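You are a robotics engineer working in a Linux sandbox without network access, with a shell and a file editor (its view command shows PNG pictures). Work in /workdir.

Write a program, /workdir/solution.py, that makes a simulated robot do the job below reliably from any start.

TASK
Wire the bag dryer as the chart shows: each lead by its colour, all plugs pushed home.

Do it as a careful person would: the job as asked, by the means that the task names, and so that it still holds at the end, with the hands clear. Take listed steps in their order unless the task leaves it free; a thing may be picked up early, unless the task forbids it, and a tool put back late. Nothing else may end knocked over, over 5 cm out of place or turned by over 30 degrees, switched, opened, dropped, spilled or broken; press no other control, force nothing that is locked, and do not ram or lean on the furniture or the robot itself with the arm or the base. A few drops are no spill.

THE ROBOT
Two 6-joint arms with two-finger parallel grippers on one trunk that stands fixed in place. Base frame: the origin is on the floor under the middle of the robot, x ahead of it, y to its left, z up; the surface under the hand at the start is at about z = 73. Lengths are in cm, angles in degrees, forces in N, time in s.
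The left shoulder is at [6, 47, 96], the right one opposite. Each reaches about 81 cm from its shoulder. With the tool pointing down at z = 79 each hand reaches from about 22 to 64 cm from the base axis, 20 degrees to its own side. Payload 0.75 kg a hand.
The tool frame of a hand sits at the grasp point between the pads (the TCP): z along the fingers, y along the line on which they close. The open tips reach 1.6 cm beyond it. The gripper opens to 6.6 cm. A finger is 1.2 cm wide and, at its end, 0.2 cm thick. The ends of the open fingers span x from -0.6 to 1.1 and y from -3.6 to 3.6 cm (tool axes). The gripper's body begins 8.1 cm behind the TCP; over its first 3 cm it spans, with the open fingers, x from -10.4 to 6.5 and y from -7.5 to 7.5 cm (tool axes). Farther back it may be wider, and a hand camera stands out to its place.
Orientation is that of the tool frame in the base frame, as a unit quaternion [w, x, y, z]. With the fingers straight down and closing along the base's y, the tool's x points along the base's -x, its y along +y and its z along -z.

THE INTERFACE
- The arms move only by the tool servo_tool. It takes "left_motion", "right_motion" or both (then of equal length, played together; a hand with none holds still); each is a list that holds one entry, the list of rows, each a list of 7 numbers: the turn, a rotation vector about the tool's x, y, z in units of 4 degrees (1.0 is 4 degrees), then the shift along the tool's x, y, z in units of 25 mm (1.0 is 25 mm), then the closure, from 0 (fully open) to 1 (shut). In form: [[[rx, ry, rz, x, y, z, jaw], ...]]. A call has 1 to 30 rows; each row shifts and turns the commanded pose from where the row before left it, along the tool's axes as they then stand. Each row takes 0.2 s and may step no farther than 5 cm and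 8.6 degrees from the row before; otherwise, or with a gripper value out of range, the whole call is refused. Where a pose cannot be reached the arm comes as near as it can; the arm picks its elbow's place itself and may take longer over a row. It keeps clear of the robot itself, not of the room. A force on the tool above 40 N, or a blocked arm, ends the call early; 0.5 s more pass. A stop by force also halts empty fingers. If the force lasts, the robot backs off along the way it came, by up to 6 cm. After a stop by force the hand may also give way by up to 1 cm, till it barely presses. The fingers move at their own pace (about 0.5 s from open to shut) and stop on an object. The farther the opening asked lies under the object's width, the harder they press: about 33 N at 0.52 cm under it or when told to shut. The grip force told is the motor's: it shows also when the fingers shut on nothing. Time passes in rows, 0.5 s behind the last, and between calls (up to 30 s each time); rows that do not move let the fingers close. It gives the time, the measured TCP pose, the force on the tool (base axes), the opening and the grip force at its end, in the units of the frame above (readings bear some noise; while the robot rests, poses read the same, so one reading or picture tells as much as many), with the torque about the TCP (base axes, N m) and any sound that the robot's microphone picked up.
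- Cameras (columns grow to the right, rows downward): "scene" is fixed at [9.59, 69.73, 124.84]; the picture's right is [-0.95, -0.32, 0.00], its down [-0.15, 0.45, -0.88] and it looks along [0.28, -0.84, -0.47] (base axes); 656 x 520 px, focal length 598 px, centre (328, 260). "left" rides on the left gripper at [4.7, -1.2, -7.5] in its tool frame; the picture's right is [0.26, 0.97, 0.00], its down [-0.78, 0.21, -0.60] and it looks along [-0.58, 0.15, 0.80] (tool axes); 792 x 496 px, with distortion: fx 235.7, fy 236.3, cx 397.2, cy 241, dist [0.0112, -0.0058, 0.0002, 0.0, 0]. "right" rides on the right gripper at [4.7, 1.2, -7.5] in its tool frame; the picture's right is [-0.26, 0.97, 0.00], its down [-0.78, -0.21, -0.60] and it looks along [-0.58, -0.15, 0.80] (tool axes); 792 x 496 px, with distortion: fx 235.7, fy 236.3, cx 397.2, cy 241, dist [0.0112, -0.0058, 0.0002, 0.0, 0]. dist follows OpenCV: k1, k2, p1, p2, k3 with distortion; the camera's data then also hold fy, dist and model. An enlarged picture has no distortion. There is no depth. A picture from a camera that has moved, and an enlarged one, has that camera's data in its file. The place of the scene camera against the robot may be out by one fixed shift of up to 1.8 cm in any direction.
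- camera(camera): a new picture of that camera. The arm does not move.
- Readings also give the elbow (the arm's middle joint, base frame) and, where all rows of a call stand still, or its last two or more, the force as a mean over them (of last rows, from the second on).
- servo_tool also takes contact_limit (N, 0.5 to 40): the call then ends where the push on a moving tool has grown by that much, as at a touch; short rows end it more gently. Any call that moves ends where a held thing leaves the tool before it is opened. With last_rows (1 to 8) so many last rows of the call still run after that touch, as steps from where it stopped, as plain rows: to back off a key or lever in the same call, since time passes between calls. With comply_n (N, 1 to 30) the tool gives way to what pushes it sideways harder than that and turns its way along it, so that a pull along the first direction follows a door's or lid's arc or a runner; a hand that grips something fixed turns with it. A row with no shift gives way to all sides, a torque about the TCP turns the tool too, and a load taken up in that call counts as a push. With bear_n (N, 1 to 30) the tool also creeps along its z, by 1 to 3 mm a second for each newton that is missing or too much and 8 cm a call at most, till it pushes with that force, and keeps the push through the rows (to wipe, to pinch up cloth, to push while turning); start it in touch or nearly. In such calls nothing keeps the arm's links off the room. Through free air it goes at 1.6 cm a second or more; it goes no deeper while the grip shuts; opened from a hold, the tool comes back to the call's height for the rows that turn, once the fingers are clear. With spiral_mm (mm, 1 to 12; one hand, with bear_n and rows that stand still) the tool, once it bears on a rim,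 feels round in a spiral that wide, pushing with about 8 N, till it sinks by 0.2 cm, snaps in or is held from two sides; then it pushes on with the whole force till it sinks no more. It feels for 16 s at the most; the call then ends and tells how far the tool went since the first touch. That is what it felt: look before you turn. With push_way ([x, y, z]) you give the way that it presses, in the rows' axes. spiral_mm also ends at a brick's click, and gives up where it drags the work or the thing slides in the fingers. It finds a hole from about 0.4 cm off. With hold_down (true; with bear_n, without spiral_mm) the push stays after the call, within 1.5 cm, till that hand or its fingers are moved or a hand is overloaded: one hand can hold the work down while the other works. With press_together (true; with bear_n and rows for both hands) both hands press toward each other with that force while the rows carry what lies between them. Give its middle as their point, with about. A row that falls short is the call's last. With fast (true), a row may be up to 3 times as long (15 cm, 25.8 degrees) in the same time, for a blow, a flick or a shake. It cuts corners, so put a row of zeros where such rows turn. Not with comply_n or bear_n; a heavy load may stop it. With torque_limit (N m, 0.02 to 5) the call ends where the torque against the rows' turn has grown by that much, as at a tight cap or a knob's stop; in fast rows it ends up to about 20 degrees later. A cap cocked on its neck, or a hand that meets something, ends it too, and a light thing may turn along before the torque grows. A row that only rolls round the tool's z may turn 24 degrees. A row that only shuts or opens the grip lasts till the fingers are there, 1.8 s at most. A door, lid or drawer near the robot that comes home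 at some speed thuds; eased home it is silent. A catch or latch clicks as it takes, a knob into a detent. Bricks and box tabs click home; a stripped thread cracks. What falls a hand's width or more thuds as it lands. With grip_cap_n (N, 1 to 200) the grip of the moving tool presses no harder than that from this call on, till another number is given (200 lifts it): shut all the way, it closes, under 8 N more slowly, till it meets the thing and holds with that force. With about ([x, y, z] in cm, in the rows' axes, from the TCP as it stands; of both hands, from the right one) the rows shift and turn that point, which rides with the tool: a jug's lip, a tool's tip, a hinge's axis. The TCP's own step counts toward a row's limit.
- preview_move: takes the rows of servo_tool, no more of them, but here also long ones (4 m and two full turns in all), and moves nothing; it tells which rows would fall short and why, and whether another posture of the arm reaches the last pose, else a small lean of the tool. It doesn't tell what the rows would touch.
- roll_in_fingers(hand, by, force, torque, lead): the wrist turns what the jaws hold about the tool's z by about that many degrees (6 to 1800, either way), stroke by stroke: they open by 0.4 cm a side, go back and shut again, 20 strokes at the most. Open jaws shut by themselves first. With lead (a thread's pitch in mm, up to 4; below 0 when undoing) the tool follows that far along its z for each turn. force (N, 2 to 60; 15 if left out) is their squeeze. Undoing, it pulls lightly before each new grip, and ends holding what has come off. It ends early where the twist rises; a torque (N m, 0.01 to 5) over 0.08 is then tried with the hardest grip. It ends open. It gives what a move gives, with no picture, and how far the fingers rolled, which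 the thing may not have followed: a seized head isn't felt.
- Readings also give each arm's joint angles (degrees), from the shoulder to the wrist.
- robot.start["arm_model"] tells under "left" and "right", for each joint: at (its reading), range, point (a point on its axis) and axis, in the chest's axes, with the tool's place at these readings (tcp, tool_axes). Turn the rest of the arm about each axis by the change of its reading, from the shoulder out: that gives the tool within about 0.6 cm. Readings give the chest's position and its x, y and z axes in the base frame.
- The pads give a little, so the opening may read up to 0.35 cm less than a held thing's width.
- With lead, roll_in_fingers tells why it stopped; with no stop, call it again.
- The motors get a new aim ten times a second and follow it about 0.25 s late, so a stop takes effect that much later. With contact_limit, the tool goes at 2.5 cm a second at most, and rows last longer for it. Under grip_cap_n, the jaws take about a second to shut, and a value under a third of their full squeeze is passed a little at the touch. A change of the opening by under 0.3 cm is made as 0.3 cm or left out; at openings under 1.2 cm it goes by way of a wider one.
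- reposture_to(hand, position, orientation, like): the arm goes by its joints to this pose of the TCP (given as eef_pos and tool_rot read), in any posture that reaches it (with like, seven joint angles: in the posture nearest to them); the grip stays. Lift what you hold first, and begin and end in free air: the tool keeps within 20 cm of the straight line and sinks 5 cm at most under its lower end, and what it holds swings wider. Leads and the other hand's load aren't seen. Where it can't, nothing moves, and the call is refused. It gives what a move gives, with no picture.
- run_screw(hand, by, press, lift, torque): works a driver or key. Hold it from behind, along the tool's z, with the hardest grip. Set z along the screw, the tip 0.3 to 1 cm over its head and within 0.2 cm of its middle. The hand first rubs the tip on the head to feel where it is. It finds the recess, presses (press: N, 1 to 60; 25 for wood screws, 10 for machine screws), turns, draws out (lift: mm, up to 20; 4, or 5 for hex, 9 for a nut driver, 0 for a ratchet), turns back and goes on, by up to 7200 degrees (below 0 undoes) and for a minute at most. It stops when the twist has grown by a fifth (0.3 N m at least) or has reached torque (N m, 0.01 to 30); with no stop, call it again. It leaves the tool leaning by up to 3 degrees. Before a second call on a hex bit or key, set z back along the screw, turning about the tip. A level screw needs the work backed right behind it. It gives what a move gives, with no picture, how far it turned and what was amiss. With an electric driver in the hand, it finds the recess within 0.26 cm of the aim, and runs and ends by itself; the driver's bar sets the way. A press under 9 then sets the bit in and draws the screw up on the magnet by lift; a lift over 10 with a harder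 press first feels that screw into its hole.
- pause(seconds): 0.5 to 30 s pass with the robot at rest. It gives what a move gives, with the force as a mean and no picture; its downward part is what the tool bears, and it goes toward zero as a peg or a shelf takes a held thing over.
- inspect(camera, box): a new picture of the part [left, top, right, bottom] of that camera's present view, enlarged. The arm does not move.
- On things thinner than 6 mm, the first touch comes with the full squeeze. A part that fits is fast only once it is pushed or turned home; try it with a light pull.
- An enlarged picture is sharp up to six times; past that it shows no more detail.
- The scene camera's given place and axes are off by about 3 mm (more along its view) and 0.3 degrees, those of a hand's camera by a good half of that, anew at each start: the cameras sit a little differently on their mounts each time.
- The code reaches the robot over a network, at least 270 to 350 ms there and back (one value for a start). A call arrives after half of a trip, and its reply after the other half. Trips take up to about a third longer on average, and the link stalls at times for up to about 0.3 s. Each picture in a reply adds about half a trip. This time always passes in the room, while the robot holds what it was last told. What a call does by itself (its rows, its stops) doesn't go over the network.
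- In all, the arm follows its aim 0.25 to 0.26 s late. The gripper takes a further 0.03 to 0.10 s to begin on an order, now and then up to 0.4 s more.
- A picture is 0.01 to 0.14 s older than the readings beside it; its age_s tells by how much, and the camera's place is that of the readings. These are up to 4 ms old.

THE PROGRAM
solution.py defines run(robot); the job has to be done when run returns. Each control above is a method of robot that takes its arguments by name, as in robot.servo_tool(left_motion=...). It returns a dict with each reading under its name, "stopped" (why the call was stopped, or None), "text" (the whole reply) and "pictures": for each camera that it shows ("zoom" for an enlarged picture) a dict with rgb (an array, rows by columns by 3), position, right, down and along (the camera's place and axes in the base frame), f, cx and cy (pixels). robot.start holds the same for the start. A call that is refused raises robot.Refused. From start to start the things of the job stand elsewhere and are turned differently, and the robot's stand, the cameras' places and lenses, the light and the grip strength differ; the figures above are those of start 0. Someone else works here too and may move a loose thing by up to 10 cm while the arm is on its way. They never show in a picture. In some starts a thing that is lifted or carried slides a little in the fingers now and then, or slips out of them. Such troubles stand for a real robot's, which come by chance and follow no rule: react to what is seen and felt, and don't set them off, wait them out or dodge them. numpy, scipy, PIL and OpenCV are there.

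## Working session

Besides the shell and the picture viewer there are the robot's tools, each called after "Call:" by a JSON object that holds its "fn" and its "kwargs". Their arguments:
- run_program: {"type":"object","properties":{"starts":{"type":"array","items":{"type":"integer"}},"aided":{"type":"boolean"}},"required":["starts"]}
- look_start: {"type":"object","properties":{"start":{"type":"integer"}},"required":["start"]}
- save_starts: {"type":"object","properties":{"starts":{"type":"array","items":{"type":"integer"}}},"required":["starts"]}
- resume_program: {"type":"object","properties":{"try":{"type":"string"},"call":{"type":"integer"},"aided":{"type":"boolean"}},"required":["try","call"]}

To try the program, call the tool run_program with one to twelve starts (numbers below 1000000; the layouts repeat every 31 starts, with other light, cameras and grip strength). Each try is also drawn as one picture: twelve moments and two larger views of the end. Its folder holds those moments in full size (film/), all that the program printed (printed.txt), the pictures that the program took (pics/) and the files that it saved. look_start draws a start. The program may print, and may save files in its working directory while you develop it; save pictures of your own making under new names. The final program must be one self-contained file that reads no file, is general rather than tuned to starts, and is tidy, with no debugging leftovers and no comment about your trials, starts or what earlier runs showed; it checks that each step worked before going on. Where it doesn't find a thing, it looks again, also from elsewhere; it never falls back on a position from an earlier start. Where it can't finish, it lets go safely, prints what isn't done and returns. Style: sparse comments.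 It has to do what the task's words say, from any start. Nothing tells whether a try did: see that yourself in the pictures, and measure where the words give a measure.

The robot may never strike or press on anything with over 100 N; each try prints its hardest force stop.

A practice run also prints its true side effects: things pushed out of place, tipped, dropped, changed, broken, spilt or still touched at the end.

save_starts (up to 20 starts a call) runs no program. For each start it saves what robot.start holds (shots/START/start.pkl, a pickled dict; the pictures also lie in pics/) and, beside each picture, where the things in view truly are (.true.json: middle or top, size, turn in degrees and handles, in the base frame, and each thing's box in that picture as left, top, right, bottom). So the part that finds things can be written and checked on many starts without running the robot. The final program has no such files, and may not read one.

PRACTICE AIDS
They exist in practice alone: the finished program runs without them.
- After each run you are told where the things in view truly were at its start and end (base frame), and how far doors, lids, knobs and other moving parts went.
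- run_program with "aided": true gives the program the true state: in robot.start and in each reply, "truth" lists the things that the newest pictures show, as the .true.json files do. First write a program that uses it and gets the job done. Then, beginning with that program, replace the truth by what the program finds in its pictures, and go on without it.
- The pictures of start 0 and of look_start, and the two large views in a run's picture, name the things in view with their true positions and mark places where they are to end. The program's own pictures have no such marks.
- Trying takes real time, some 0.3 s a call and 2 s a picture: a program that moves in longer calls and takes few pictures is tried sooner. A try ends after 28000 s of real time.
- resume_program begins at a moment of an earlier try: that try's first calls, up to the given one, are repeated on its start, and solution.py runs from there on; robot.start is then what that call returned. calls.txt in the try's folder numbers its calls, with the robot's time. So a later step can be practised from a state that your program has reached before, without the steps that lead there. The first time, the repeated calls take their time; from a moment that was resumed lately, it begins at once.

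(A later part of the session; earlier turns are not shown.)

```bash
cd /workdir/dev; cat p0_head.py p1_geo.py p2_panels.py
```

```text
"""Wires the bag dryer as its chart shows.

Lengths are in cm. The bench frame has its origin at the foot of the timer's front panel, x into the
units, y to the left and z up. The arms' readings are too coarse for the sockets, so each hand camera
finds its own place from the print on the front panels, and the plugs are measured in the same pictures.
"""
import base64
from collections import Counter
from contextlib import suppress
from functools import lru_cache
from itertools import islice, product

import cv2
import numpy as np
from numpy.linalg import inv, norm
from scipy.spatial.transform import Rotation


# ---------------------------------------------------------------- geometry

def frame(turn=np.eye(3), place=(0, 0, 0)):
    pose = np.eye(4)
    pose[:3, :3], pose[:3, 3] = turn, place
    return pose


def shift(x=0.0, y=0.0, z=0.0):
    return frame(place=(x, y, z))


def turned(yaw=0.0, pitch=0.0, roll=0.0):
    """A turn in degrees; a positive pitch raises the x axis."""
    return frame(Rotation.from_euler('ZYX', [yaw, -pitch, roll], degrees=True).as_matrix())


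def angles(pose):
    return Rotation.from_matrix(pose[:3, :3]).as_euler('ZYX', degrees=True) * [1, -1, 1]


def twist(six):
    return frame(Rotation.from_rotvec(six[:3]).as_matrix(), six[3:])


def rotvec(turn):
    return Rotation.from_matrix(turn[:3, :3]).as_rotvec()


def carry(pose, points):
    return np.asarray(points, float) @ pose[:3, :3].T + pose[:3, 3]


class Picture:
    """A camera picture; `read` is the camera's pose by the arm's readings."""

    def __init__(self, shot):
        self.rgb = np.ascontiguousarray(shot['rgb'])
        self.grey = cv2.cvtColor(self.rgb, cv2.COLOR_RGB2GRAY).astype(np.float32)
        self.size = np.array(self.grey.shape[::-1])
        self.focal = np.array([shot['f'], shot.get('fy', shot['f'])])
        self.centre = np.array([shot['cx'], shot['cy']]) - 0.5
        self.k1, self.k2 = shot.get('dist', (0, 0))[:2]
        axes = np.column_stack([shot['right'], shot['down'], shot['along']])
        self.read = frame(Rotation.from_matrix(axes).as_matrix(), shot['position'])

    def bulge(self, flat):
        r2 = np.minimum((flat ** 2).sum(-1, keepdims=True), 5)
        return 1 + self.k1 * r2 + self.k2 * r2 ** 2

    def pixels(self, points):
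        flat = points[..., :2] / np.maximum(points[..., 2:], 1e-3)
        return flat * self.bulge(flat) * self.focal + self.centre

    def rays(self, pixels):
        flat = seen = (np.asarray(pixels, float) - self.centre) / self.focal
        for _ in range(4):
            flat = seen / self.bulge(flat)
        return np.concatenate([flat, np.ones_like(flat[..., :1])], -1)

    def shows(self, pixels):
        return ((pixels >= 0) & (pixels <= self.size - 1)).all(-1)

    def sample(self, image, pixels):
        pixels = pixels.astype(np.float32)
        return cv2.remap(image, pixels[..., 0], pixels[..., 1], cv2.INTER_LINEAR)


# ---------------------------------------------------------------- the front panels

SOCKET_Z = 4.0
# name: (y of the middle, grey of the paint, grey of the print, half length of the name)
UNITS = {'paste warmer': (28.43, 82, 205, 4.5), 'bag counter': (15.77, 145, 35, 4.2),
         'timer': (0.0, 190, 35, 4.4), 'drying plate': (-17.48, 48, 200, 4.4), 'blower': (-30.97, 66, 170, 3.0)}
# name: (unit, y from the unit's middle, radius of the bore)
SOCKETS = {'1': ('timer', 6, 0.325), '2': ('timer', 2, 0.225), '3': ('timer', -2, 0.325), '4': ('timer', -6, 0.325),
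           'paste warmer': ('paste warmer', 0, 0.325), 'bag counter': ('bag counter', 0, 0.225),
           'drying plate': ('drying plate', 0, 0.325), 'blower': ('blower', 0, 0.325)}
PORTS, DEVICES = tuple(SOCKETS)[:4], tuple(SOCKETS)[4:]
GRAIN, PANEL_Y, PANEL_Z = 0.02, 8.0, 7.4


def socket_pose(name):
    unit, y, _ = SOCKETS[name]
    return shift(0, UNITS[unit][0] + y, SOCKET_Z)


@lru_cache(None)
def lettering(text):
    """The print of a unit's name, a port's number or a socket's label; 1 is ink."""
    sheet = cv2.imdecode(np.frombuffer(base64.b64decode(LETTERING), np.uint8), cv2.IMREAD_GRAYSCALE) / np.float32(255)
    if text in UNITS:
        line = 55 * list(UNITS).index(text)
        return sheet[line:line + 55]
    if text in PORTS:
        return sheet[330:, 60 * int(text) - 60:60 * int(text)]
    return sheet[275:330, :130] if text == '12 V' else sheet[275:330, 130:260]


@lru_cache(None)
def panel_art(unit):
    """The unit's panel as seen from the front, and its landmarks as (y, z, half width, half height)."""
    _, paint, ink, half = UNITS[unit]
    art = np.full((round(PANEL_Z / GRAIN), round(2 * PANEL_Y / GRAIN)), paint, np.float32)

    def stamp(text, y, top):
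        letters = lettering(text)
        row, col = round((PANEL_Z - top) / GRAIN), round((PANEL_Y - y) / GRAIN) - letters.shape[1] // 2
        art[row:row + letters.shape[0], col:col + letters.shape[1]] += letters * (ink - paint)

    stamp(unit, 0, 1.8)
    marks = [(y, 1.2, 0.72, 0.56) for y in np.linspace(0.6 - half, half - 0.6, round(1.8 * half))]
    rows, cols = np.indices(art.shape) + 0.5
    for name, (owner, y, bore) in SOCKETS.items():
        if owner != unit:
            continue
        if unit == 'timer':
            stamp(name, y, 6.5)
            marks.append((y, 5.8, 0.64, 0.72))
        else:
            stamp('OUT' if unit == 'bag counter' else '12 V', 0, 6.4)
            marks += [(0.6, 5.84, 0.72, 0.56), (-0.7, 5.84, 0.64, 0.56)]
        radius = np.hypot(PANEL_Y - cols * GRAIN - y, PANEL_Z - rows * GRAIN - SOCKET_Z)
        art += np.clip((bore + 0.07 - radius) / GRAIN + 0.5, 0, 1) * (150 - paint)
        art += np.clip((bore - radius) / GRAIN + 0.5, 0, 1) * (35 - 150)
        marks.append((y, SOCKET_Z, bore + 0.2, bore + 0.2))
    return art, marks


def panel_grid(y, z, half_y, half_z, step):
    ys = y - step * np.arange(-round(half_y / step), round(half_y / step) + 1)
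    zs = z - step * np.arange(-round(half_z / step), round(half_z / step) + 1)
    return np.stack(np.broadcast_arrays(0.0, ys[None, :], zs[:, None]), -1)


@lru_cache(None)
def art_patch(unit, mark, step, blur_y, blur_z):
    art = cv2.GaussianBlur(panel_art(unit)[0], (0, 0), sigmaX=blur_y / GRAIN, sigmaY=blur_z / GRAIN)
    grid = panel_grid(*mark, step)
    cols, rows = (PANEL_Y - grid[..., 1]) / GRAIN - 0.5, (PANEL_Z - grid[..., 2]) / GRAIN - 0.5
    return cv2.remap(art, cols.astype(np.float32), rows.astype(np.float32), cv2.INTER_LINEAR)


def best_match(image, patch):
    """The correlation at the best place of the patch, and that place's offset from the image's middle."""
    score = cv2.matchTemplate(image, patch, cv2.TM_CCOEFF_NORMED)
    row, col = np.unravel_index(score.argmax(), score.shape)
    if not (0 < row < score.shape[0] - 1 and 0 < col < score.shape[1] - 1):
        return 0.0, np.zeros(2)
    fine = [(a - c) / (2 * (a - 2 * b + c) - 1e-9)
            for a, b, c in (score[row, col - 1:col + 2], score[row - 1:row + 2, col])]
    return float(score[row, col]), np.array([col, row]) + fine - (np.array(score.shape[::-1]) - 1) / 2


def spot_landmarks(picture, camera, reach, least):
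    """Rows of (bench point, ray, its error) for the landmarks found within `reach` of where they are due."""
    found = []
    for unit, (middle, *_) in UNITS.items():
        to_camera = inv(camera) @ shift(y=middle)
        for mark in panel_art(unit)[1]:
            y, z, half_y, half_z = mark
            corners = carry(to_camera, [(0, y + a * half_y, z + b * half_z) for a in (-1, 1) for b in (-1, 1)])
            px = picture.pixels(corners)
            if corners[:, 2].min() < 2 or not picture.shows(px).all():
                continue
            pixel = np.array([2 * half_y / norm(px[2] - px[0]), 2 * half_z / norm(px[1] - px[0])])
            if pixel.max() > 0.25:
                continue
            step = 0.02 if pixel.min() < 0.04 and reach < 0.5 else 0.04
            blur = 0.015 * 1.5 ** np.maximum(0, np.round(np.log(0.65 * pixel / 0.015) / np.log(1.5)))
            patch = art_patch(unit, mark, step, *blur)
            grid = panel_grid(y, z, half_y + reach, half_z + reach, step)
            score, off = best_match(picture.sample(picture.grey, picture.pixels(carry(to_camera, grid))), patch)
            if score > least:
                seen = carry(to_camera, (0, y - off[0] * step, z - off[1] * step))
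                error = np.hypot(0.25 / picture.focal[0], 0.008 / seen[2])
                found.append([0, middle + y, z, *(seen[:2] / seen[2]), error])
    return found


def fit_camera(found, camera, prior, slack, tolerance):
    """The camera pose that fits the landmarks, held loosely to the prior; also the inliers and the pose's spread."""
    found = np.array(found)
    sigma = np.repeat([np.radians(slack[0]), slack[1]], 3)

    def misses(pose):
        seen = carry(inv(pose), found[:, :3])
        return (seen[:, :2] / seen[:, 2:] - found[:, 3:5]) / found[:, 5:]

    def residuals(six, weights):
        pose = camera @ twist(six)
        off = inv(prior) @ pose
        return np.r_[(misses(pose) * weights[:, None]).ravel(), np.r_[rotvec(off), off[:3, 3]] / sigma]

    six = np.zeros(6)
    for scale in (*np.geomspace(tolerance, 2, 5), 2):
        weights = 1 / (1 + (norm(misses(camera @ twist(six)), axis=1) / scale) ** 2)
        now = residuals(six, weights)
        slope = np.column_stack([(residuals(six + 1e-5 * e, weights) - now) / 1e-5 for e in np.eye(6)])
        six = six - np.linalg.lstsq(slope, now, rcond=None)[0]
    pose = camera @ twist(six)
    spread = np.sqrt(np.diag(inv(slope.T @ slope)))
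    return pose, found[norm(misses(pose), axis=1) < 3], (np.degrees(norm(spread[:3])), norm(spread[3:]))


def agreeing(found, camera):
    """The camera turned by the offset on which most landmarks agree."""
    found = np.array(found)
    due = carry(inv(camera), found[:, :3])
    due /= norm(due, axis=1, keepdims=True)
    seen = np.column_stack([found[:, 3:5], np.ones(len(found))])
    turns = np.cross(seen / norm(seen, axis=1, keepdims=True), due)
    close = norm(turns[:, None] - turns[None], axis=2) < 0.015
    return camera @ twist(np.r_[turns[close[close.sum(1).argmax()]].mean(0), 0, 0, 0])


def locate(pictures, prior, reach=1.2, slack=(2.0, 0.7)):
    """The camera's pose in the bench frame as (pose, inliers, spread), or None."""
    camera, fix = prior, None
    for radius, least, tolerance in ((reach, 0.7, 20), (0.4, 0.8, 8), (0.16, 0.86, 3)):
        found = [row for picture in pictures for row in spot_landmarks(picture, camera, radius, least)]
        if len(found) < 4:
            return None
        fix = fit_camera(found, camera if fix else agreeing(found, camera), prior, slack, tolerance)
        camera = fix[0]
    return fix if len(fix[1]) >= 4 else None


def search_panels(pictures, guess):
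    """Like locate, where the row of units may be far from the guess."""
    step, hits = 0.1, []
    for picture in pictures:
        for depth in (-3, 0, 3, 6):
            for roll in (-6, -3, 0, 3, 6):
                plane = shift(depth, guess[1, 3], 2) @ turned(roll=roll)
                grid = carry(inv(guess) @ plane, panel_grid(0, 0, 36, 7, step))
                image = picture.sample(picture.grey, picture.pixels(grid))
                image += np.indices(image.shape).sum(0) % 2 * np.float32(4)
                for unit, (middle, _, _, half) in UNITS.items():
                    score, off = best_match(image, art_patch(unit, (0, 1.3, half + 0.3, 0.8), step, 0.08, 0.1))
                    origin = plane @ shift(0, -off[0] * step - middle, -off[1] * step - 1.3)
                    hits.append((score, inv(origin) @ guess))
    best = None
    for _, camera in sorted(hits, key=lambda hit: -hit[0])[:6]:
        fix = locate(pictures, camera, 0.8, (6.0, 4.0))
        fix = fix and locate(pictures, fix[0], 0.8, (6.0, 4.0))
        if fix and (best is None or len(fix[1]) > len(best[1])):
            best = fix
        if best and len(best[1]) >= 24:
            break
    return best if best and len(best[1]) >= 12 else None
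```

```bash
cd /workdir/dev; cat p2_tchart.py p3_plugs.py
```

```text
# ---------------------------------------------------------------- the chart

CHART = shift(12.5) @ turned(0, -30)
CHART_STEP = 0.1


def chart_sign(name, size):
    """A port's number, dark on light, or a device's name, light on dark, at about the chart's size."""
    letters = lettering(name)
    if name in PORTS:
        letters, scale = 1 - letters, 2.55
    else:
        half = UNITS[name][3]
        margin = max(0, letters.shape[1] // 2 - round(half / GRAIN) - 8)
        letters, scale = letters[:, margin:letters.shape[1] - margin], 5.7 / half
    scale *= size * GRAIN / CHART_STEP
    return cv2.GaussianBlur(cv2.resize(letters, None, fx=scale, fy=scale, interpolation=cv2.INTER_AREA), (0, 0), 1)


def line_colour(strip, paper):
    """The colour of the line that runs through this strip of the chart; None where the strip is hidden."""
    rows = np.median(strip, 1) + 8
    blank = rows[rows.sum(1).argmax()]
    red, green, blue = np.log(rows / blank).T
    scores = {'red': red - green, 'yellow': green - blue, 'blue': blue - red, 'white': np.array(0.25)}
    return max(scores, key=lambda colour: scores[colour].max()) if blank.mean() > 0.6 * paper else None


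def read_chart(picture, camera, names):
    """Which lead the chart draws to each of the ports, or of the devices, as {colour: name}; empty if unclear."""
    least, beside = (0.8, (2.8, 4.0)) if names == PORTS else (0.6, (-8.8, -7.4))
    for roll in (0, -2.5, 2.5, -5, 5):
        grid = carry(inv(camera) @ CHART @ turned(roll=roll), panel_grid(0, 18, 28, 15, CHART_STEP))
        rgb = picture.sample(picture.rgb, picture.pixels(grid))
        grey = rgb.mean(2, dtype=np.float32) + np.indices(rgb.shape[:2]).sum(0) % 2 * np.float32(4)
        wiring, columns = {}, []
        for name in names:
            score, off = max((best_match(grey.astype(np.float32), chart_sign(name, size))
                              for size in np.geomspace(0.85, 1.18, 12)), key=lambda match: match[0])
            col, row = off + np.array(grey.shape[::-1]) / 2
            left, right = (int(col + way / CHART_STEP) for way in beside)
            strip = rgb[max(0, int(row) - 9):int(row) + 10, max(0, left):max(0, right)]
            if score > least and strip.size:
                wiring[line_colour(strip, np.percentile(grey, 90))] = name
                columns.append(col * CHART_STEP)
        if len(wiring) == len(names) and None not in wiring and np.ptp(columns) < 1.5:
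            return wiring
    return {}

# ---------------------------------------------------------------- the plugs

# A plug's frame lies in the middle of its body's front face, x along the pin.
LENGTH, WIDTH, HEIGHT, EDGE, SLEEVE = 2.8, 1.3, 1.2, 0.265, 1.0
LYING_Z = 0.47
PIN = {'red': 1.0, 'white': 1.4, 'yellow': 1.0, 'blue': 1.0}
# weights on log red, green and blue that set each colour off against the bench and the fingers
TINT = {'red': (1.8, -1.1, 0), 'white': (-0.5, 0, 1.5), 'yellow': (-0.7, 1.7, -0.85), 'blue': (-0.75, 0, 0.95)}
CIRCLE = np.array([(np.cos(a), np.sin(a)) for a in np.linspace(0, 2 * np.pi, 24, endpoint=False)])


def about_middle(move):
    """A move in a plug's frame that turns it about the middle of its body, where the fingers hold it."""
    return shift(-1.5) @ move @ shift(1.5)


def tint(rgb, colour):
    return np.log(rgb + np.float32(8)) @ np.float32(TINT[colour])


def plug_hulls(picture, pose):
    """The outlines of body, sleeve and cord, each as points of the plug's frame and as pixels."""
    corners = np.array([(x, y, z) for x in (-EDGE, EDGE - LENGTH) for y in (EDGE - WIDTH / 2, WIDTH / 2 - EDGE)
                        for z in (EDGE - HEIGHT / 2, HEIGHT / 2 - EDGE)])
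    sight = corners - inv(pose)[:3, 3]
    across = np.cross(sight, pose[1, :3])
    axes = np.stack([across, np.cross(sight, across)], 1)
    body = corners[:, None] + EDGE * CIRCLE @ (axes / norm(axes, axis=2, keepdims=True))

    def cone(*rings):
        return np.vstack([np.insert(radius * CIRCLE, 0, x, axis=1) for x, radius in rings])

    hulls = []
    for points in (body.reshape(-1, 3), cone((-LENGTH, 0.42), (-LENGTH - SLEEVE, 0.275)),
                   cone((-LENGTH - SLEEVE, 0.25), (-LENGTH - SLEEVE - 1, 0.35))):
        pixels = picture.pixels(carry(pose, points)).astype(np.float32)
        order = cv2.convexHull(pixels, returnPoints=False)[:, 0]
        hulls.append((points[order], pixels[order]))
    return hulls


def plug_outline(picture, pose, held=False, count=110):
    """Points along the plug's silhouette, with their pixels and outward normals; the nearer finger hides its side."""
    hulls, found = plug_hulls(picture, pose), []
    gap = max(cv2.arcLength(hulls[0][1], True) / count, 0.1)
    for part, (points, pixels) in enumerate(hulls[:2]):
        sides = np.roll(pixels, -1, 0) - pixels
        ends = np.r_[0, np.cumsum(norm(sides, axis=1), dtype=float)]
        for along in np.arange(0, ends[-1] - 0.01, gap):
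            i = np.searchsorted(ends, along, 'right') - 1
            point = points[i] + (points[(i + 1) % len(points)] - points[i]) * (along - ends[i]) / norm(sides[i])
            found.append((*point, sides[i, 1] / norm(sides[i]), -sides[i, 0] / norm(sides[i]), part))
    found = np.reshape(found, (-1, 6))
    if held:
        found = found[found[:, 1] * np.sign(inv(pose)[1, 3]) < 0.58]
    pixels = picture.pixels(carry(pose, found[:, :3]))
    bare = [picture.shows(pixel) and all(cv2.pointPolygonTest(hull[1], tuple(pixel), True) < -gap
                                         for other, hull in enumerate(hulls) if other != part)
            for pixel, part in zip(pixels, found[:, 5])]
    return found[bare, :3], pixels[bare], found[bare, 3:5]


def find_edges(picture, colour, pixels, normals, reach, scale):
    """How far along each normal the colour ends, and how clearly; `scale` is the pixels to a cm."""
    span = int(np.clip(scale / 30, 1.5, 4) + 0.5)
    steps = np.arange(-reach - span - 1, reach + span + 2)
    line = pixels[:, None] + normals[:, None] * steps[:, None]
    aside = normals[:, None, ::-1] * (1, -1) * span / 2
    rgb = np.mean([picture.sample(picture.rgb, line + k * aside) for k in (-1, 0, 1)], 0, dtype=np.float32)
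    tints = tint(rgb, colour)
    drop = np.clip(tints[:, :-2 * span] - tints[:, 2 * span:], 0, 0.7)
    slope = norm((rgb[:, :-2] - rgb[:, 2:]) * (0.55, 0.77, 0.33), axis=2)
    slope = slope[:, span - 1:slope.shape[1] - span + 1]
    score = drop * np.sqrt(slope) * np.exp(-0.5 * (steps[span:-span] / reach) ** 2)
    rows, best = np.arange(len(score)), score[:, 1:-1].argmax(1) + 1
    a, b, c = (slope[rows, best + k] for k in (-1, 0, 1))
    fine = np.clip((c - a) / np.maximum(2 * (2 * b - a - c), 1e-3), -1, 1)
    return steps[span:-span][best] + fine, np.clip(drop[rows, best] / 0.35, 0, 1) * np.clip(b / 10, 0, 1)


def fit_plug(picture, colour, prior, slack, reach, held=False):
    """The plug's pose in the camera's frame, and the share of its outline that the picture bears out.

    `slack` is how far its middle may be from the prior, as roll, pitch, yaw (degrees) and x, y, z; `reach` is in cm.
    """
    pose, sigma = prior, np.r_[np.radians(slack[:3]), slack[3:]]
    six, scale = np.zeros(6), picture.focal[0] / max(prior[2, 3], 3)
    noise = np.hypot(0.55, 0.005 * scale)
    for radius in np.geomspace(max(reach * scale, 4 * noise), max(2, 4 * noise), 6):
        points, pixels, normals = plug_outline(picture, pose, held)
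        if len(points) < 40:
            return pose, 0.0
        offsets, clear = find_edges(picture, colour, pixels, normals, round(radius), scale)
        edges = pixels + normals * offsets[:, None]

        def misses(six):
            return ((picture.pixels(carry(prior @ about_middle(twist(six)), points)) - edges) * normals).sum(1)

        now = misses(six)
        slope = np.column_stack([(misses(six + 1e-4 * e) - now) / 1e-4 for e in np.eye(6)])
        step = np.zeros(6)
        for width in np.geomspace(radius / 2, max(noise, radius / 6), 4):
            weights = clear / (1 + ((now + slope @ step) / width) ** 2) / (3 * noise) ** 2
            step = -np.linalg.solve(slope.T * weights @ slope + np.diag(sigma ** -2),
                                    slope.T * weights @ now + six / sigma ** 2)
        six = six + step
        pose = prior @ about_middle(twist(six))
    return pose, float(np.mean(clear * (abs(now + slope @ step) < 2.5 * noise)))


# ---------------------------------------------------------------- the bench from above

MAP_SHAPE, MAP_STEP, MAP_CORNER = (360, 1020), 0.1, (-0.6, 50.0)


def map_place(rows, cols):
    return np.stack(np.broadcast_arrays(MAP_CORNER[0] - rows * MAP_STEP, MAP_CORNER[1] - cols * MAP_STEP, 0.6), -1)


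def map_at(layer, points):
    cells = np.clip(np.round((MAP_CORNER - points[..., :2]) / MAP_STEP).astype(int), 0, np.array(MAP_SHAPE) - 1)
    return layer[cells[..., 0], cells[..., 1]]


def room_for(colour, masks):
    """How far each place is from the leads of other colours."""
    others = np.any([mask for other, mask in masks.items() if other != colour], 0)
    _, labels, stats, _ = cv2.connectedComponentsWithStats(others.astype(np.uint8))
    others &= (stats[:, 2:4].max(1) * MAP_STEP > 2.5)[labels] & (stats[:, cv2.CC_STAT_AREA] > 60)[labels]
    return cv2.distanceTransform((~others).astype(np.uint8), cv2.DIST_L2, 5) * MAP_STEP


class Overview:
    """A picture laid onto the map, with each lead picked out by its colour against the bench's."""

    def __init__(self, picture, camera):
        self.picture, self.camera = picture, camera
        seen = carry(inv(camera), map_place(*np.indices(MAP_SHAPE)))
        pixels = picture.pixels(seen)
        shown = picture.shows(pixels) & (seen[..., 2] > 3) & (norm(seen, axis=2) < 45)
        rgb = picture.sample(cv2.GaussianBlur(picture.rgb, (0, 0), 0.6), pixels)
        lit = rgb[shown & (rgb[..., 0] > 60)]
        bench = np.median(lit, 0) if len(lit) else np.full(3, 100)
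        red, green, blue = np.moveaxis(np.log((rgb + 8.0) / (bench + 8.0)), -1, 0)
        self.valid = shown & (np.maximum(red, blue) > -0.55)
        masks = {'red': red - green > 0.3, 'blue': blue - red > 0.75,
                 'yellow': (2 * green - red - blue > 0.22) & (blue - red < 0.3)}
        fringe = cv2.dilate(masks['blue'].astype(np.uint8), np.ones((5, 5))) > 0
        masks['white'] = (blue - red > 0.17) & (green > -0.05) & ~masks['yellow'] & ~fringe
        self.masks = {colour: mask & self.valid for colour, mask in masks.items()}

    def behind(self, point):
        """The place on the map that this point hides."""
        eye = self.camera[:3, 3]
        return eye + (point - eye) * (eye[2] - 0.6) / max(eye[2] - point[2], 0.1)

    def plugs(self, colour):
        """The poses of the plugs of this colour that lie on the bench, the clearest first."""
        mask = self.masks[colour]
        depth = cv2.distanceTransform(np.pad(mask, 1).astype(np.uint8), cv2.DIST_L2, 5)[1:-1, 1:-1] * MAP_STEP
        _, _, stats, middles = cv2.connectedComponentsWithStats((depth > 0.42).astype(np.uint8))
        areas = stats[:, cv2.CC_STAT_AREA] * MAP_STEP ** 2
        headings = np.arange(0, 360, 5)
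        ways = np.column_stack([np.cos(np.radians(headings)), np.sin(np.radians(headings)), 0 * headings])
        found = []
        for blob in [i for i in np.argsort(abs(areas - 2)) if 0.25 < areas[i] < 9 and middles[i, 1] * MAP_STEP > 1.2][:6]:
            middle = map_place(*middles[blob][::-1])
            behind, ahead = (map_at(mask, middle + ways[:, None] * np.arange(*span, 0.1)[:, None]).mean(1)
                             for span in ((-3.4, 1.0), (2.6, 3.6)))
            score = np.convolve(np.tile(behind - 0.5 * ahead, 3), (1, 2, 3, 2, 1), 'same')[72:144]
            fits = []
            for heading in headings[score.argmax()] + np.array([0, -25, 25, 180]):
                guess = shift(*middle[:2], LYING_Z) @ turned(heading) @ shift(1.5)
                pose, share = fit_plug(self.picture, colour, inv(self.camera) @ guess, (4, 4, 20, 1, 0.7, 0.25), 0.7)
                fits.append((share, self.camera @ pose))
                if share > 0.85:
                    break
            found.append(max(fits, key=lambda fit: fit[0]))
        return [pose for share, pose in sorted(found, key=lambda fit: -fit[0]) if share > 0.55]
```

```bash
cd /workdir/dev; cat p4_arms.py
```

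```text
# ---------------------------------------------------------------- the arms

FINGERS_DOWN = frame(np.diag([-1.0, 1.0, -1.0]))
FULL_OPENING = 6.6
# per joint: how far it trails its aim through friction, and its stiffness in N cm a radian
SLACK = np.radians([0.18, 0.8, 0.25, 0.1, 0.1, 0.0])
STIFFNESS = np.degrees([112, 500, 450, 130, 300, 100])


def tool_pose(x, y, z, yaw=0.0, pitch=0.0):
    return shift(x, y, z) @ turned(yaw, pitch) @ FINGERS_DOWN


def distance(a, b):
    """How far two poses lie apart, in cm and in degrees."""
    return norm(a[:3, 3] - b[:3, 3]), np.degrees(norm(rotvec(inv(a) @ b)))


class Arm:
    """The kinematics of one arm in the base frame; joints are in radians."""

    def __init__(self, start, side):
        model = start['arm_model'][side]
        self.used = [i for i, axis in enumerate(model['axis']) if norm(axis) > 0.5]
        chest = frame(Rotation.from_matrix(np.array(start['chest axes']).T).as_matrix(), start['chest position'])
        axes = np.array(model['axis'])[self.used] @ chest[:3, :3].T
        self.axes = axes / norm(axes, axis=1, keepdims=True)
        self.points = carry(chest, np.array(model['point'])[self.used])
        self.tool = chest @ frame(Rotation.from_matrix(np.array(model['tool_axes']).T).as_matrix(), model['tcp'])
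        self.limits = np.radians(model['range'])[self.used]
        self.tool, self.axes, self.points = self.chain(-np.radians(model['at'])[self.used])

    def chain(self, joints):
        """The tool's pose, and each joint's axis and a point on it."""
        pose, axes, points = np.eye(4), [], []
        turns = Rotation.from_rotvec(self.axes * joints[:, None]).as_matrix()
        for axis, point, turn in zip(self.axes, self.points, turns):
            axes.append(pose[:3, :3] @ axis)
            points.append(carry(pose, point))
            pose = pose @ frame(turn, point - turn @ point)
        return pose @ self.tool, np.array(axes), np.array(points)

    def pose(self, joints):
        return self.chain(joints)[0]

    def jacobian(self, joints, point=(0, 0, 0)):
        """Turn and shift of a point of the tool for each joint."""
        pose, axes, points = self.chain(joints)
        return np.vstack([axes.T, np.cross(axes, carry(pose, point) - points).T])

    def bring(self, joints, point, place):
        """The joints with the first three changed so that a point of the tool comes to this place."""
        joints = joints.copy()
        for _ in range(25):
            miss = place - carry(self.pose(joints), point)
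            if norm(miss) < 0.002:
                return joints
            slope = self.jacobian(joints, point)[3:, :3]
            step = np.linalg.solve(slope.T @ slope + 0.3 * np.eye(3), slope.T @ miss)
            joints[:3] += step / max(1, abs(step).max() / 0.4)
        return None

    def solve(self, goal, bend):
        """The joints for this pose with the wrist bent this way (1 or -1), or None out of reach."""
        wrist = carry(inv(self.tool), self.points[4])
        joints = self.bring(np.radians([40, 20, 90, 0, 0, 0]), wrist, carry(goal, wrist))
        if joints is None:
            return None
        basis = np.column_stack([self.axes[3], self.axes[4], np.cross(self.axes[3], self.axes[4])])
        rest = basis.T @ self.tool[:3, :3] @ self.pose(joints)[:3, :3].T @ goal[:3, :3] @ self.tool[:3, :3].T @ basis
        roll, pitch = np.arctan2(bend * rest[1, 0], -bend * rest[2, 0]), bend * np.arccos(np.clip(rest[0, 0], -1, 1))
        spin = np.arctan2(bend * rest[0, 1], bend * rest[0, 2]) * np.sign(self.axes[3] @ self.axes[5])
        return np.r_[joints[:3], roll, pitch, spin]

    def strain(self, joints):
        """A cost for postures near a joint's limit, a stretched elbow or a straight wrist."""
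        if joints is None:
            return np.inf
        margin = np.degrees(np.minimum(joints - self.limits[:, 0], self.limits[:, 1] - joints))
        margin = np.r_[margin / (10, 10, 10, 40, 10, 25), np.degrees([joints[2] - 0.25, abs(joints[4])]) / (45, 18)]
        return np.inf if margin.min() < 0.15 else np.sum((1 / np.minimum(margin, 1) - 1) ** 2)


class Calibration:
    """Kalman filter for where the bench stands, and how far each arm is from its readings.

    Per arm: six joint offsets, six sags under the hand's weight, and the camera's turn and shift on its mount.
    """
    ARM = {'left': slice(4, 22), 'right': slice(22, 40)}

    def __init__(self):
        arm = np.r_[[0.05] * 6, [0.015] * 6, [0.004] * 3, [0.15] * 3]
        self.values = np.r_[50.0, 0.0, 73.0, 0.0, np.zeros(36)]
        self.covariance = np.diag(np.r_[10, 20, 1, 8, arm, arm] ** 2)

    def bench(self):
        return shift(*self.values[:3]) @ turned(self.values[3])

    def update(self, predict, camera, spread):
        """Fits the values to a camera pose that was seen, unless that is far from the predicted one."""
        def miss(values):
            self.values = values
            off = inv(camera) @ predict()
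            return np.r_[rotvec(off), off[:3, 3]]

        noise = np.diag(np.repeat([np.radians(np.hypot(spread[0], 0.25)), np.hypot(spread[1], 0.07)], 3) ** 2)
        values = before = self.values
        for _ in range(3):
            now = miss(values)
            slope = np.column_stack([(miss(values + 1e-5 * e) - now) / 1e-5 for e in np.eye(len(values))])
            surprise = slope @ (values - before) - now
            weight = inv(slope @ self.covariance @ slope.T + noise)
            gain = self.covariance @ slope.T @ weight
            values = before + gain @ surprise
        taken = surprise @ weight @ surprise < 40
        self.values = values if taken else before
        if taken:
            self.covariance = self.covariance - gain @ slope @ self.covariance
        return taken


class Hand:
    """One arm with its gripper and camera. Poses are true ones, in the bench frame."""

    def __init__(self, robot, side, calibration):
        self.robot, self.side, self.calibration = robot, side, calibration
        self.sign = 1 if side == 'left' else -1
        self.arm = Arm(robot.start, side)
        self.lens = Picture(robot.start['pictures'][side])
        self.opening, self.fixes, self.clicks = FULL_OPENING, 0, 0
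        self.leaning, self.waist_torque = 1, 760
        self.take(robot.start)
        self.mount = inv(self.arm.pose(self.joints)) @ self.lens.read
        self.aim, self.bias, self.trim = self.joints, np.zeros(6), np.eye(4)

    def reading(self, name):
        return self.state[f'{self.side}_{name}']

    def take(self, state):
        """Takes in a reply; the tool's pose sharpens the rounded joint angles."""
        self.state = state
        self.clicks += 'snap' in state['text'] or 'click' in state['text']
        joints = np.radians(self.reading('joint angles'))[self.arm.used]
        pose = self.arm.pose(joints)
        turn = Rotation.from_quat(np.roll(self.reading('tool_rot'), -1)).as_matrix() @ pose[:3, :3].T
        weights = np.repeat([0.6, 0.08], 3)
        slope = np.vstack([self.arm.jacobian(joints) * weights[:, None], np.eye(6)])
        miss = np.r_[np.r_[rotvec(turn), self.reading('eef_pos') - pose[:3, 3]] * weights, np.zeros(6)]
        self.joints = joints + np.linalg.lstsq(slope, miss, rcond=None)[0]

    def offsets(self, joints):
        values = self.calibration.values[Calibration.ARM[self.side]]
        return values[:6] - values[6:12] * self.arm.jacobian(joints)[5] / 40

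    def pose(self, joints=None):
        joints = self.joints if joints is None else joints
        return self.trim @ inv(self.calibration.bench()) @ self.arm.pose(joints + self.offsets(joints))

    def camera_in_tool(self):
        return self.mount @ twist(self.calibration.values[Calibration.ARM[self.side]][12:])

    def camera(self):
        return self.pose() @ self.camera_in_tool()

    def solve(self, goal, bend=None):
        """The joint readings at which the tool has this pose, or None."""
        bend = bend or np.sign(self.joints[4] + self.offsets(self.joints)[4])
        joints = self.arm.solve(self.calibration.bench() @ inv(self.trim) @ goal, bend)
        return None if joints is None else joints - self.offsets(joints - self.offsets(joints))

    def nearby(self, goal, point=(0, 0, 0), hold=np.ones(6)):
        """Joints close to the present ones that bring a point of the tool exactly, and its turn nearly, to the goal."""
        joints, weights = self.joints, np.repeat([12.0, 10.0], 3)
        turn = self.calibration.bench()[:3, :3]
        for _ in range(4):
            pose = self.pose(joints)
            miss = np.r_[turn @ rotvec(goal @ inv(pose)), turn @ (carry(goal, point) - carry(pose, point))]
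            slope = self.arm.jacobian(joints + self.offsets(joints), point) * weights[:, None]
            joints = joints + np.linalg.solve(slope.T @ slope + np.diag(hold),
                                              slope.T @ (miss * weights) + hold * (self.joints - joints))
        return joints

    def force(self):
        """The force on the tool, roughly."""
        return self.calibration.bench()[:3, :3].T @ self.reading('force')

    def send(self, aims, rest=0, pace=3.0, **options):
        """Moves the joints' aim through these postures, the tool's on straight lines; tells why it was stopped."""
        closure = min(1.0, max(0.0, 1 - self.opening / FULL_OPENING))
        poses = [self.arm.pose(self.aim)]
        for aim in aims:
            start, end = poses[-1], self.arm.pose(aim)
            far, turn = distance(start, end)
            count = int(np.ceil(max(far / pace, turn / 5, abs(aim - self.aim).max() / 0.12, 1)))
            for share in np.arange(1, count + 1) / count:
                joints = self.aim + (aim - self.aim) * share
                straight = self.arm.bring(joints, (0, 0, 0), start[:3, 3] + (end[:3, 3] - start[:3, 3]) * share)
                poses.append(self.arm.pose(joints if straight is None else straight))
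            self.aim = aim
        rows = []
        for start, end in zip(poses, poses[1:] + poses[-1:] * rest):
            parts = int(np.ceil(max(np.array(distance(start, end)) / (4.5, 8)) + 1e-9))
            step, turn = (inv(start) @ end)[:3, 3] / parts, rotvec(inv(start) @ end) / parts
            rows += [[*np.degrees(turn) / 4, *step @ Rotation.from_rotvec(turn * i).as_matrix() / 2.5, closure]
                     for i in range(parts)]
        for first in range(0, len(rows), 30):
            motion = [[[float(value) for value in row] for row in rows[first:first + 30]]]
            self.take(self.robot.servo_tool(**{f'{self.side}_motion': motion}, **options))
            if self.state['stopped']:
                self.aim = self.joints + self.bias
                break
        return self.state['stopped']

    def lead(self, start, goal):
        """The aim that takes the joints from start to goal in spite of their friction."""
        return goal + self.bias + SLACK * np.clip((goal - start) / np.radians(0.12), -1, 1)

    def drive(self, *postures, **options):
        """Moves through postures in free air, and learns from the last how the joints trail their aim."""
        starts = (self.joints, *postures)
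        stopped = self.send([self.lead(start, goal) for start, goal in zip(starts, postures)], **options)
        if abs(postures[-1][1] - starts[-2][1]) > np.radians(0.1):
            self.leaning = np.sign(postures[-1][1] - starts[-2][1])
        if distance(self.arm.pose(self.aim), self.arm.pose(self.joints))[0] > 3.5:
            self.aim = self.joints + self.bias
        elif not stopped:
            self.bias = np.clip(self.bias + np.clip(0.6 * (postures[-1] - self.joints), -0.006, 0.006), -0.04, 0.04)
        return stopped

    def nudge(self, goal, point):
        """A small exact move. The shoulder sticks at small steps, above all backward, so the rest does those."""
        joints = self.nearby(goal, point)
        if -0.4 < np.degrees(joints[1] - self.joints[1]) * self.leaning < 0.12:
            joints = self.nearby(goal, point, np.array([1, 1e7, 1, 1, 1, 1]))
        return self.drive(joints)

    def settle(self, goal, point, within, tries):
        """Small moves till a point of the tool is this close to where the goal has it."""
        for _ in range(tries):
            miss = carry(goal, point) - carry(self.pose(), point)
            if (abs(miss) < within).all() and distance(goal, self.pose())[1] < 3 or self.nudge(goal, point):
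                break

    def press(self, goal, point, force):
        """Pushes a point of the tool along the bench's x with this force, while it keeps the goal's y, z and turn."""
        here = shift(carry(self.pose(), point)[0] - carry(goal, point)[0]) @ goal
        joints, deeper = self.nearby(here, point), self.nearby(shift(0.25 if force else 0) @ here, point)
        slope = self.arm.jacobian(self.joints + self.offsets(self.joints), point)
        levers = slope[3:].T @ self.calibration.bench()[:3, :3]
        # The soft waist may be wound up only so far; beyond that the socket has to bear a push from the side.
        waist = levers[0, 0] * force
        aside = (np.clip(waist, -self.waist_torque, self.waist_torque) - waist) / levers[0, 1]
        load = levers @ (force, aside, 0) / STIFFNESS
        if self.send([self.lead(self.joints, deeper) - deeper + joints + load], rest=2, pace=0.7):
            self.waist_torque *= 0.94

    def reposture(self, joints):
        pose = self.arm.pose(joints)
        like = np.zeros(7)
        like[self.arm.used] = np.degrees(joints)
        with suppress(self.robot.Refused):
            self.take(self.robot.reposture_to(
                hand=self.side, position=pose[:3, 3].tolist(), like=like.tolist(),
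                orientation=np.roll(Rotation.from_matrix(pose[:3, :3]).as_quat(), 1).tolist()))
            self.aim = joints

    def grip(self, opening):
        self.opening = opening
        self.send([], rest=4)
        return self.reading('grip_width')

    def holds(self):
        return self.opening == 0 and self.reading('grip_width') > 0.9

    def look(self):
        return Picture(self.robot.camera(camera=self.side)['pictures'][self.side])

    def zoom(self, point, times):
        """An enlarged picture around a point of the bench frame."""
        half = self.lens.size / times / 2
        middle = np.clip(self.lens.pixels(carry(inv(self.camera()), point)), half, self.lens.size - half)
        box = [int(value) for value in (*(middle - half), *(middle + half))]
        return Picture(self.robot.inspect(camera=self.side, box=box)['pictures']['zoom'])

    def fix(self, *pictures):
        """Takes the hand's bearings from the panels in these pictures; tells whether that worked."""
        found = locate(pictures, self.camera()) if self.fixes else search_panels(pictures, self.camera())
        if not found or len(found[1]) < 8:
            return False
        trim, self.trim = self.trim, np.eye(4)
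        if not self.calibration.update(self.camera, found[0], found[2]):
            self.trim = trim
            return False
        self.trim = found[0] @ inv(self.camera())
        self.fixes += 1
        return True
```

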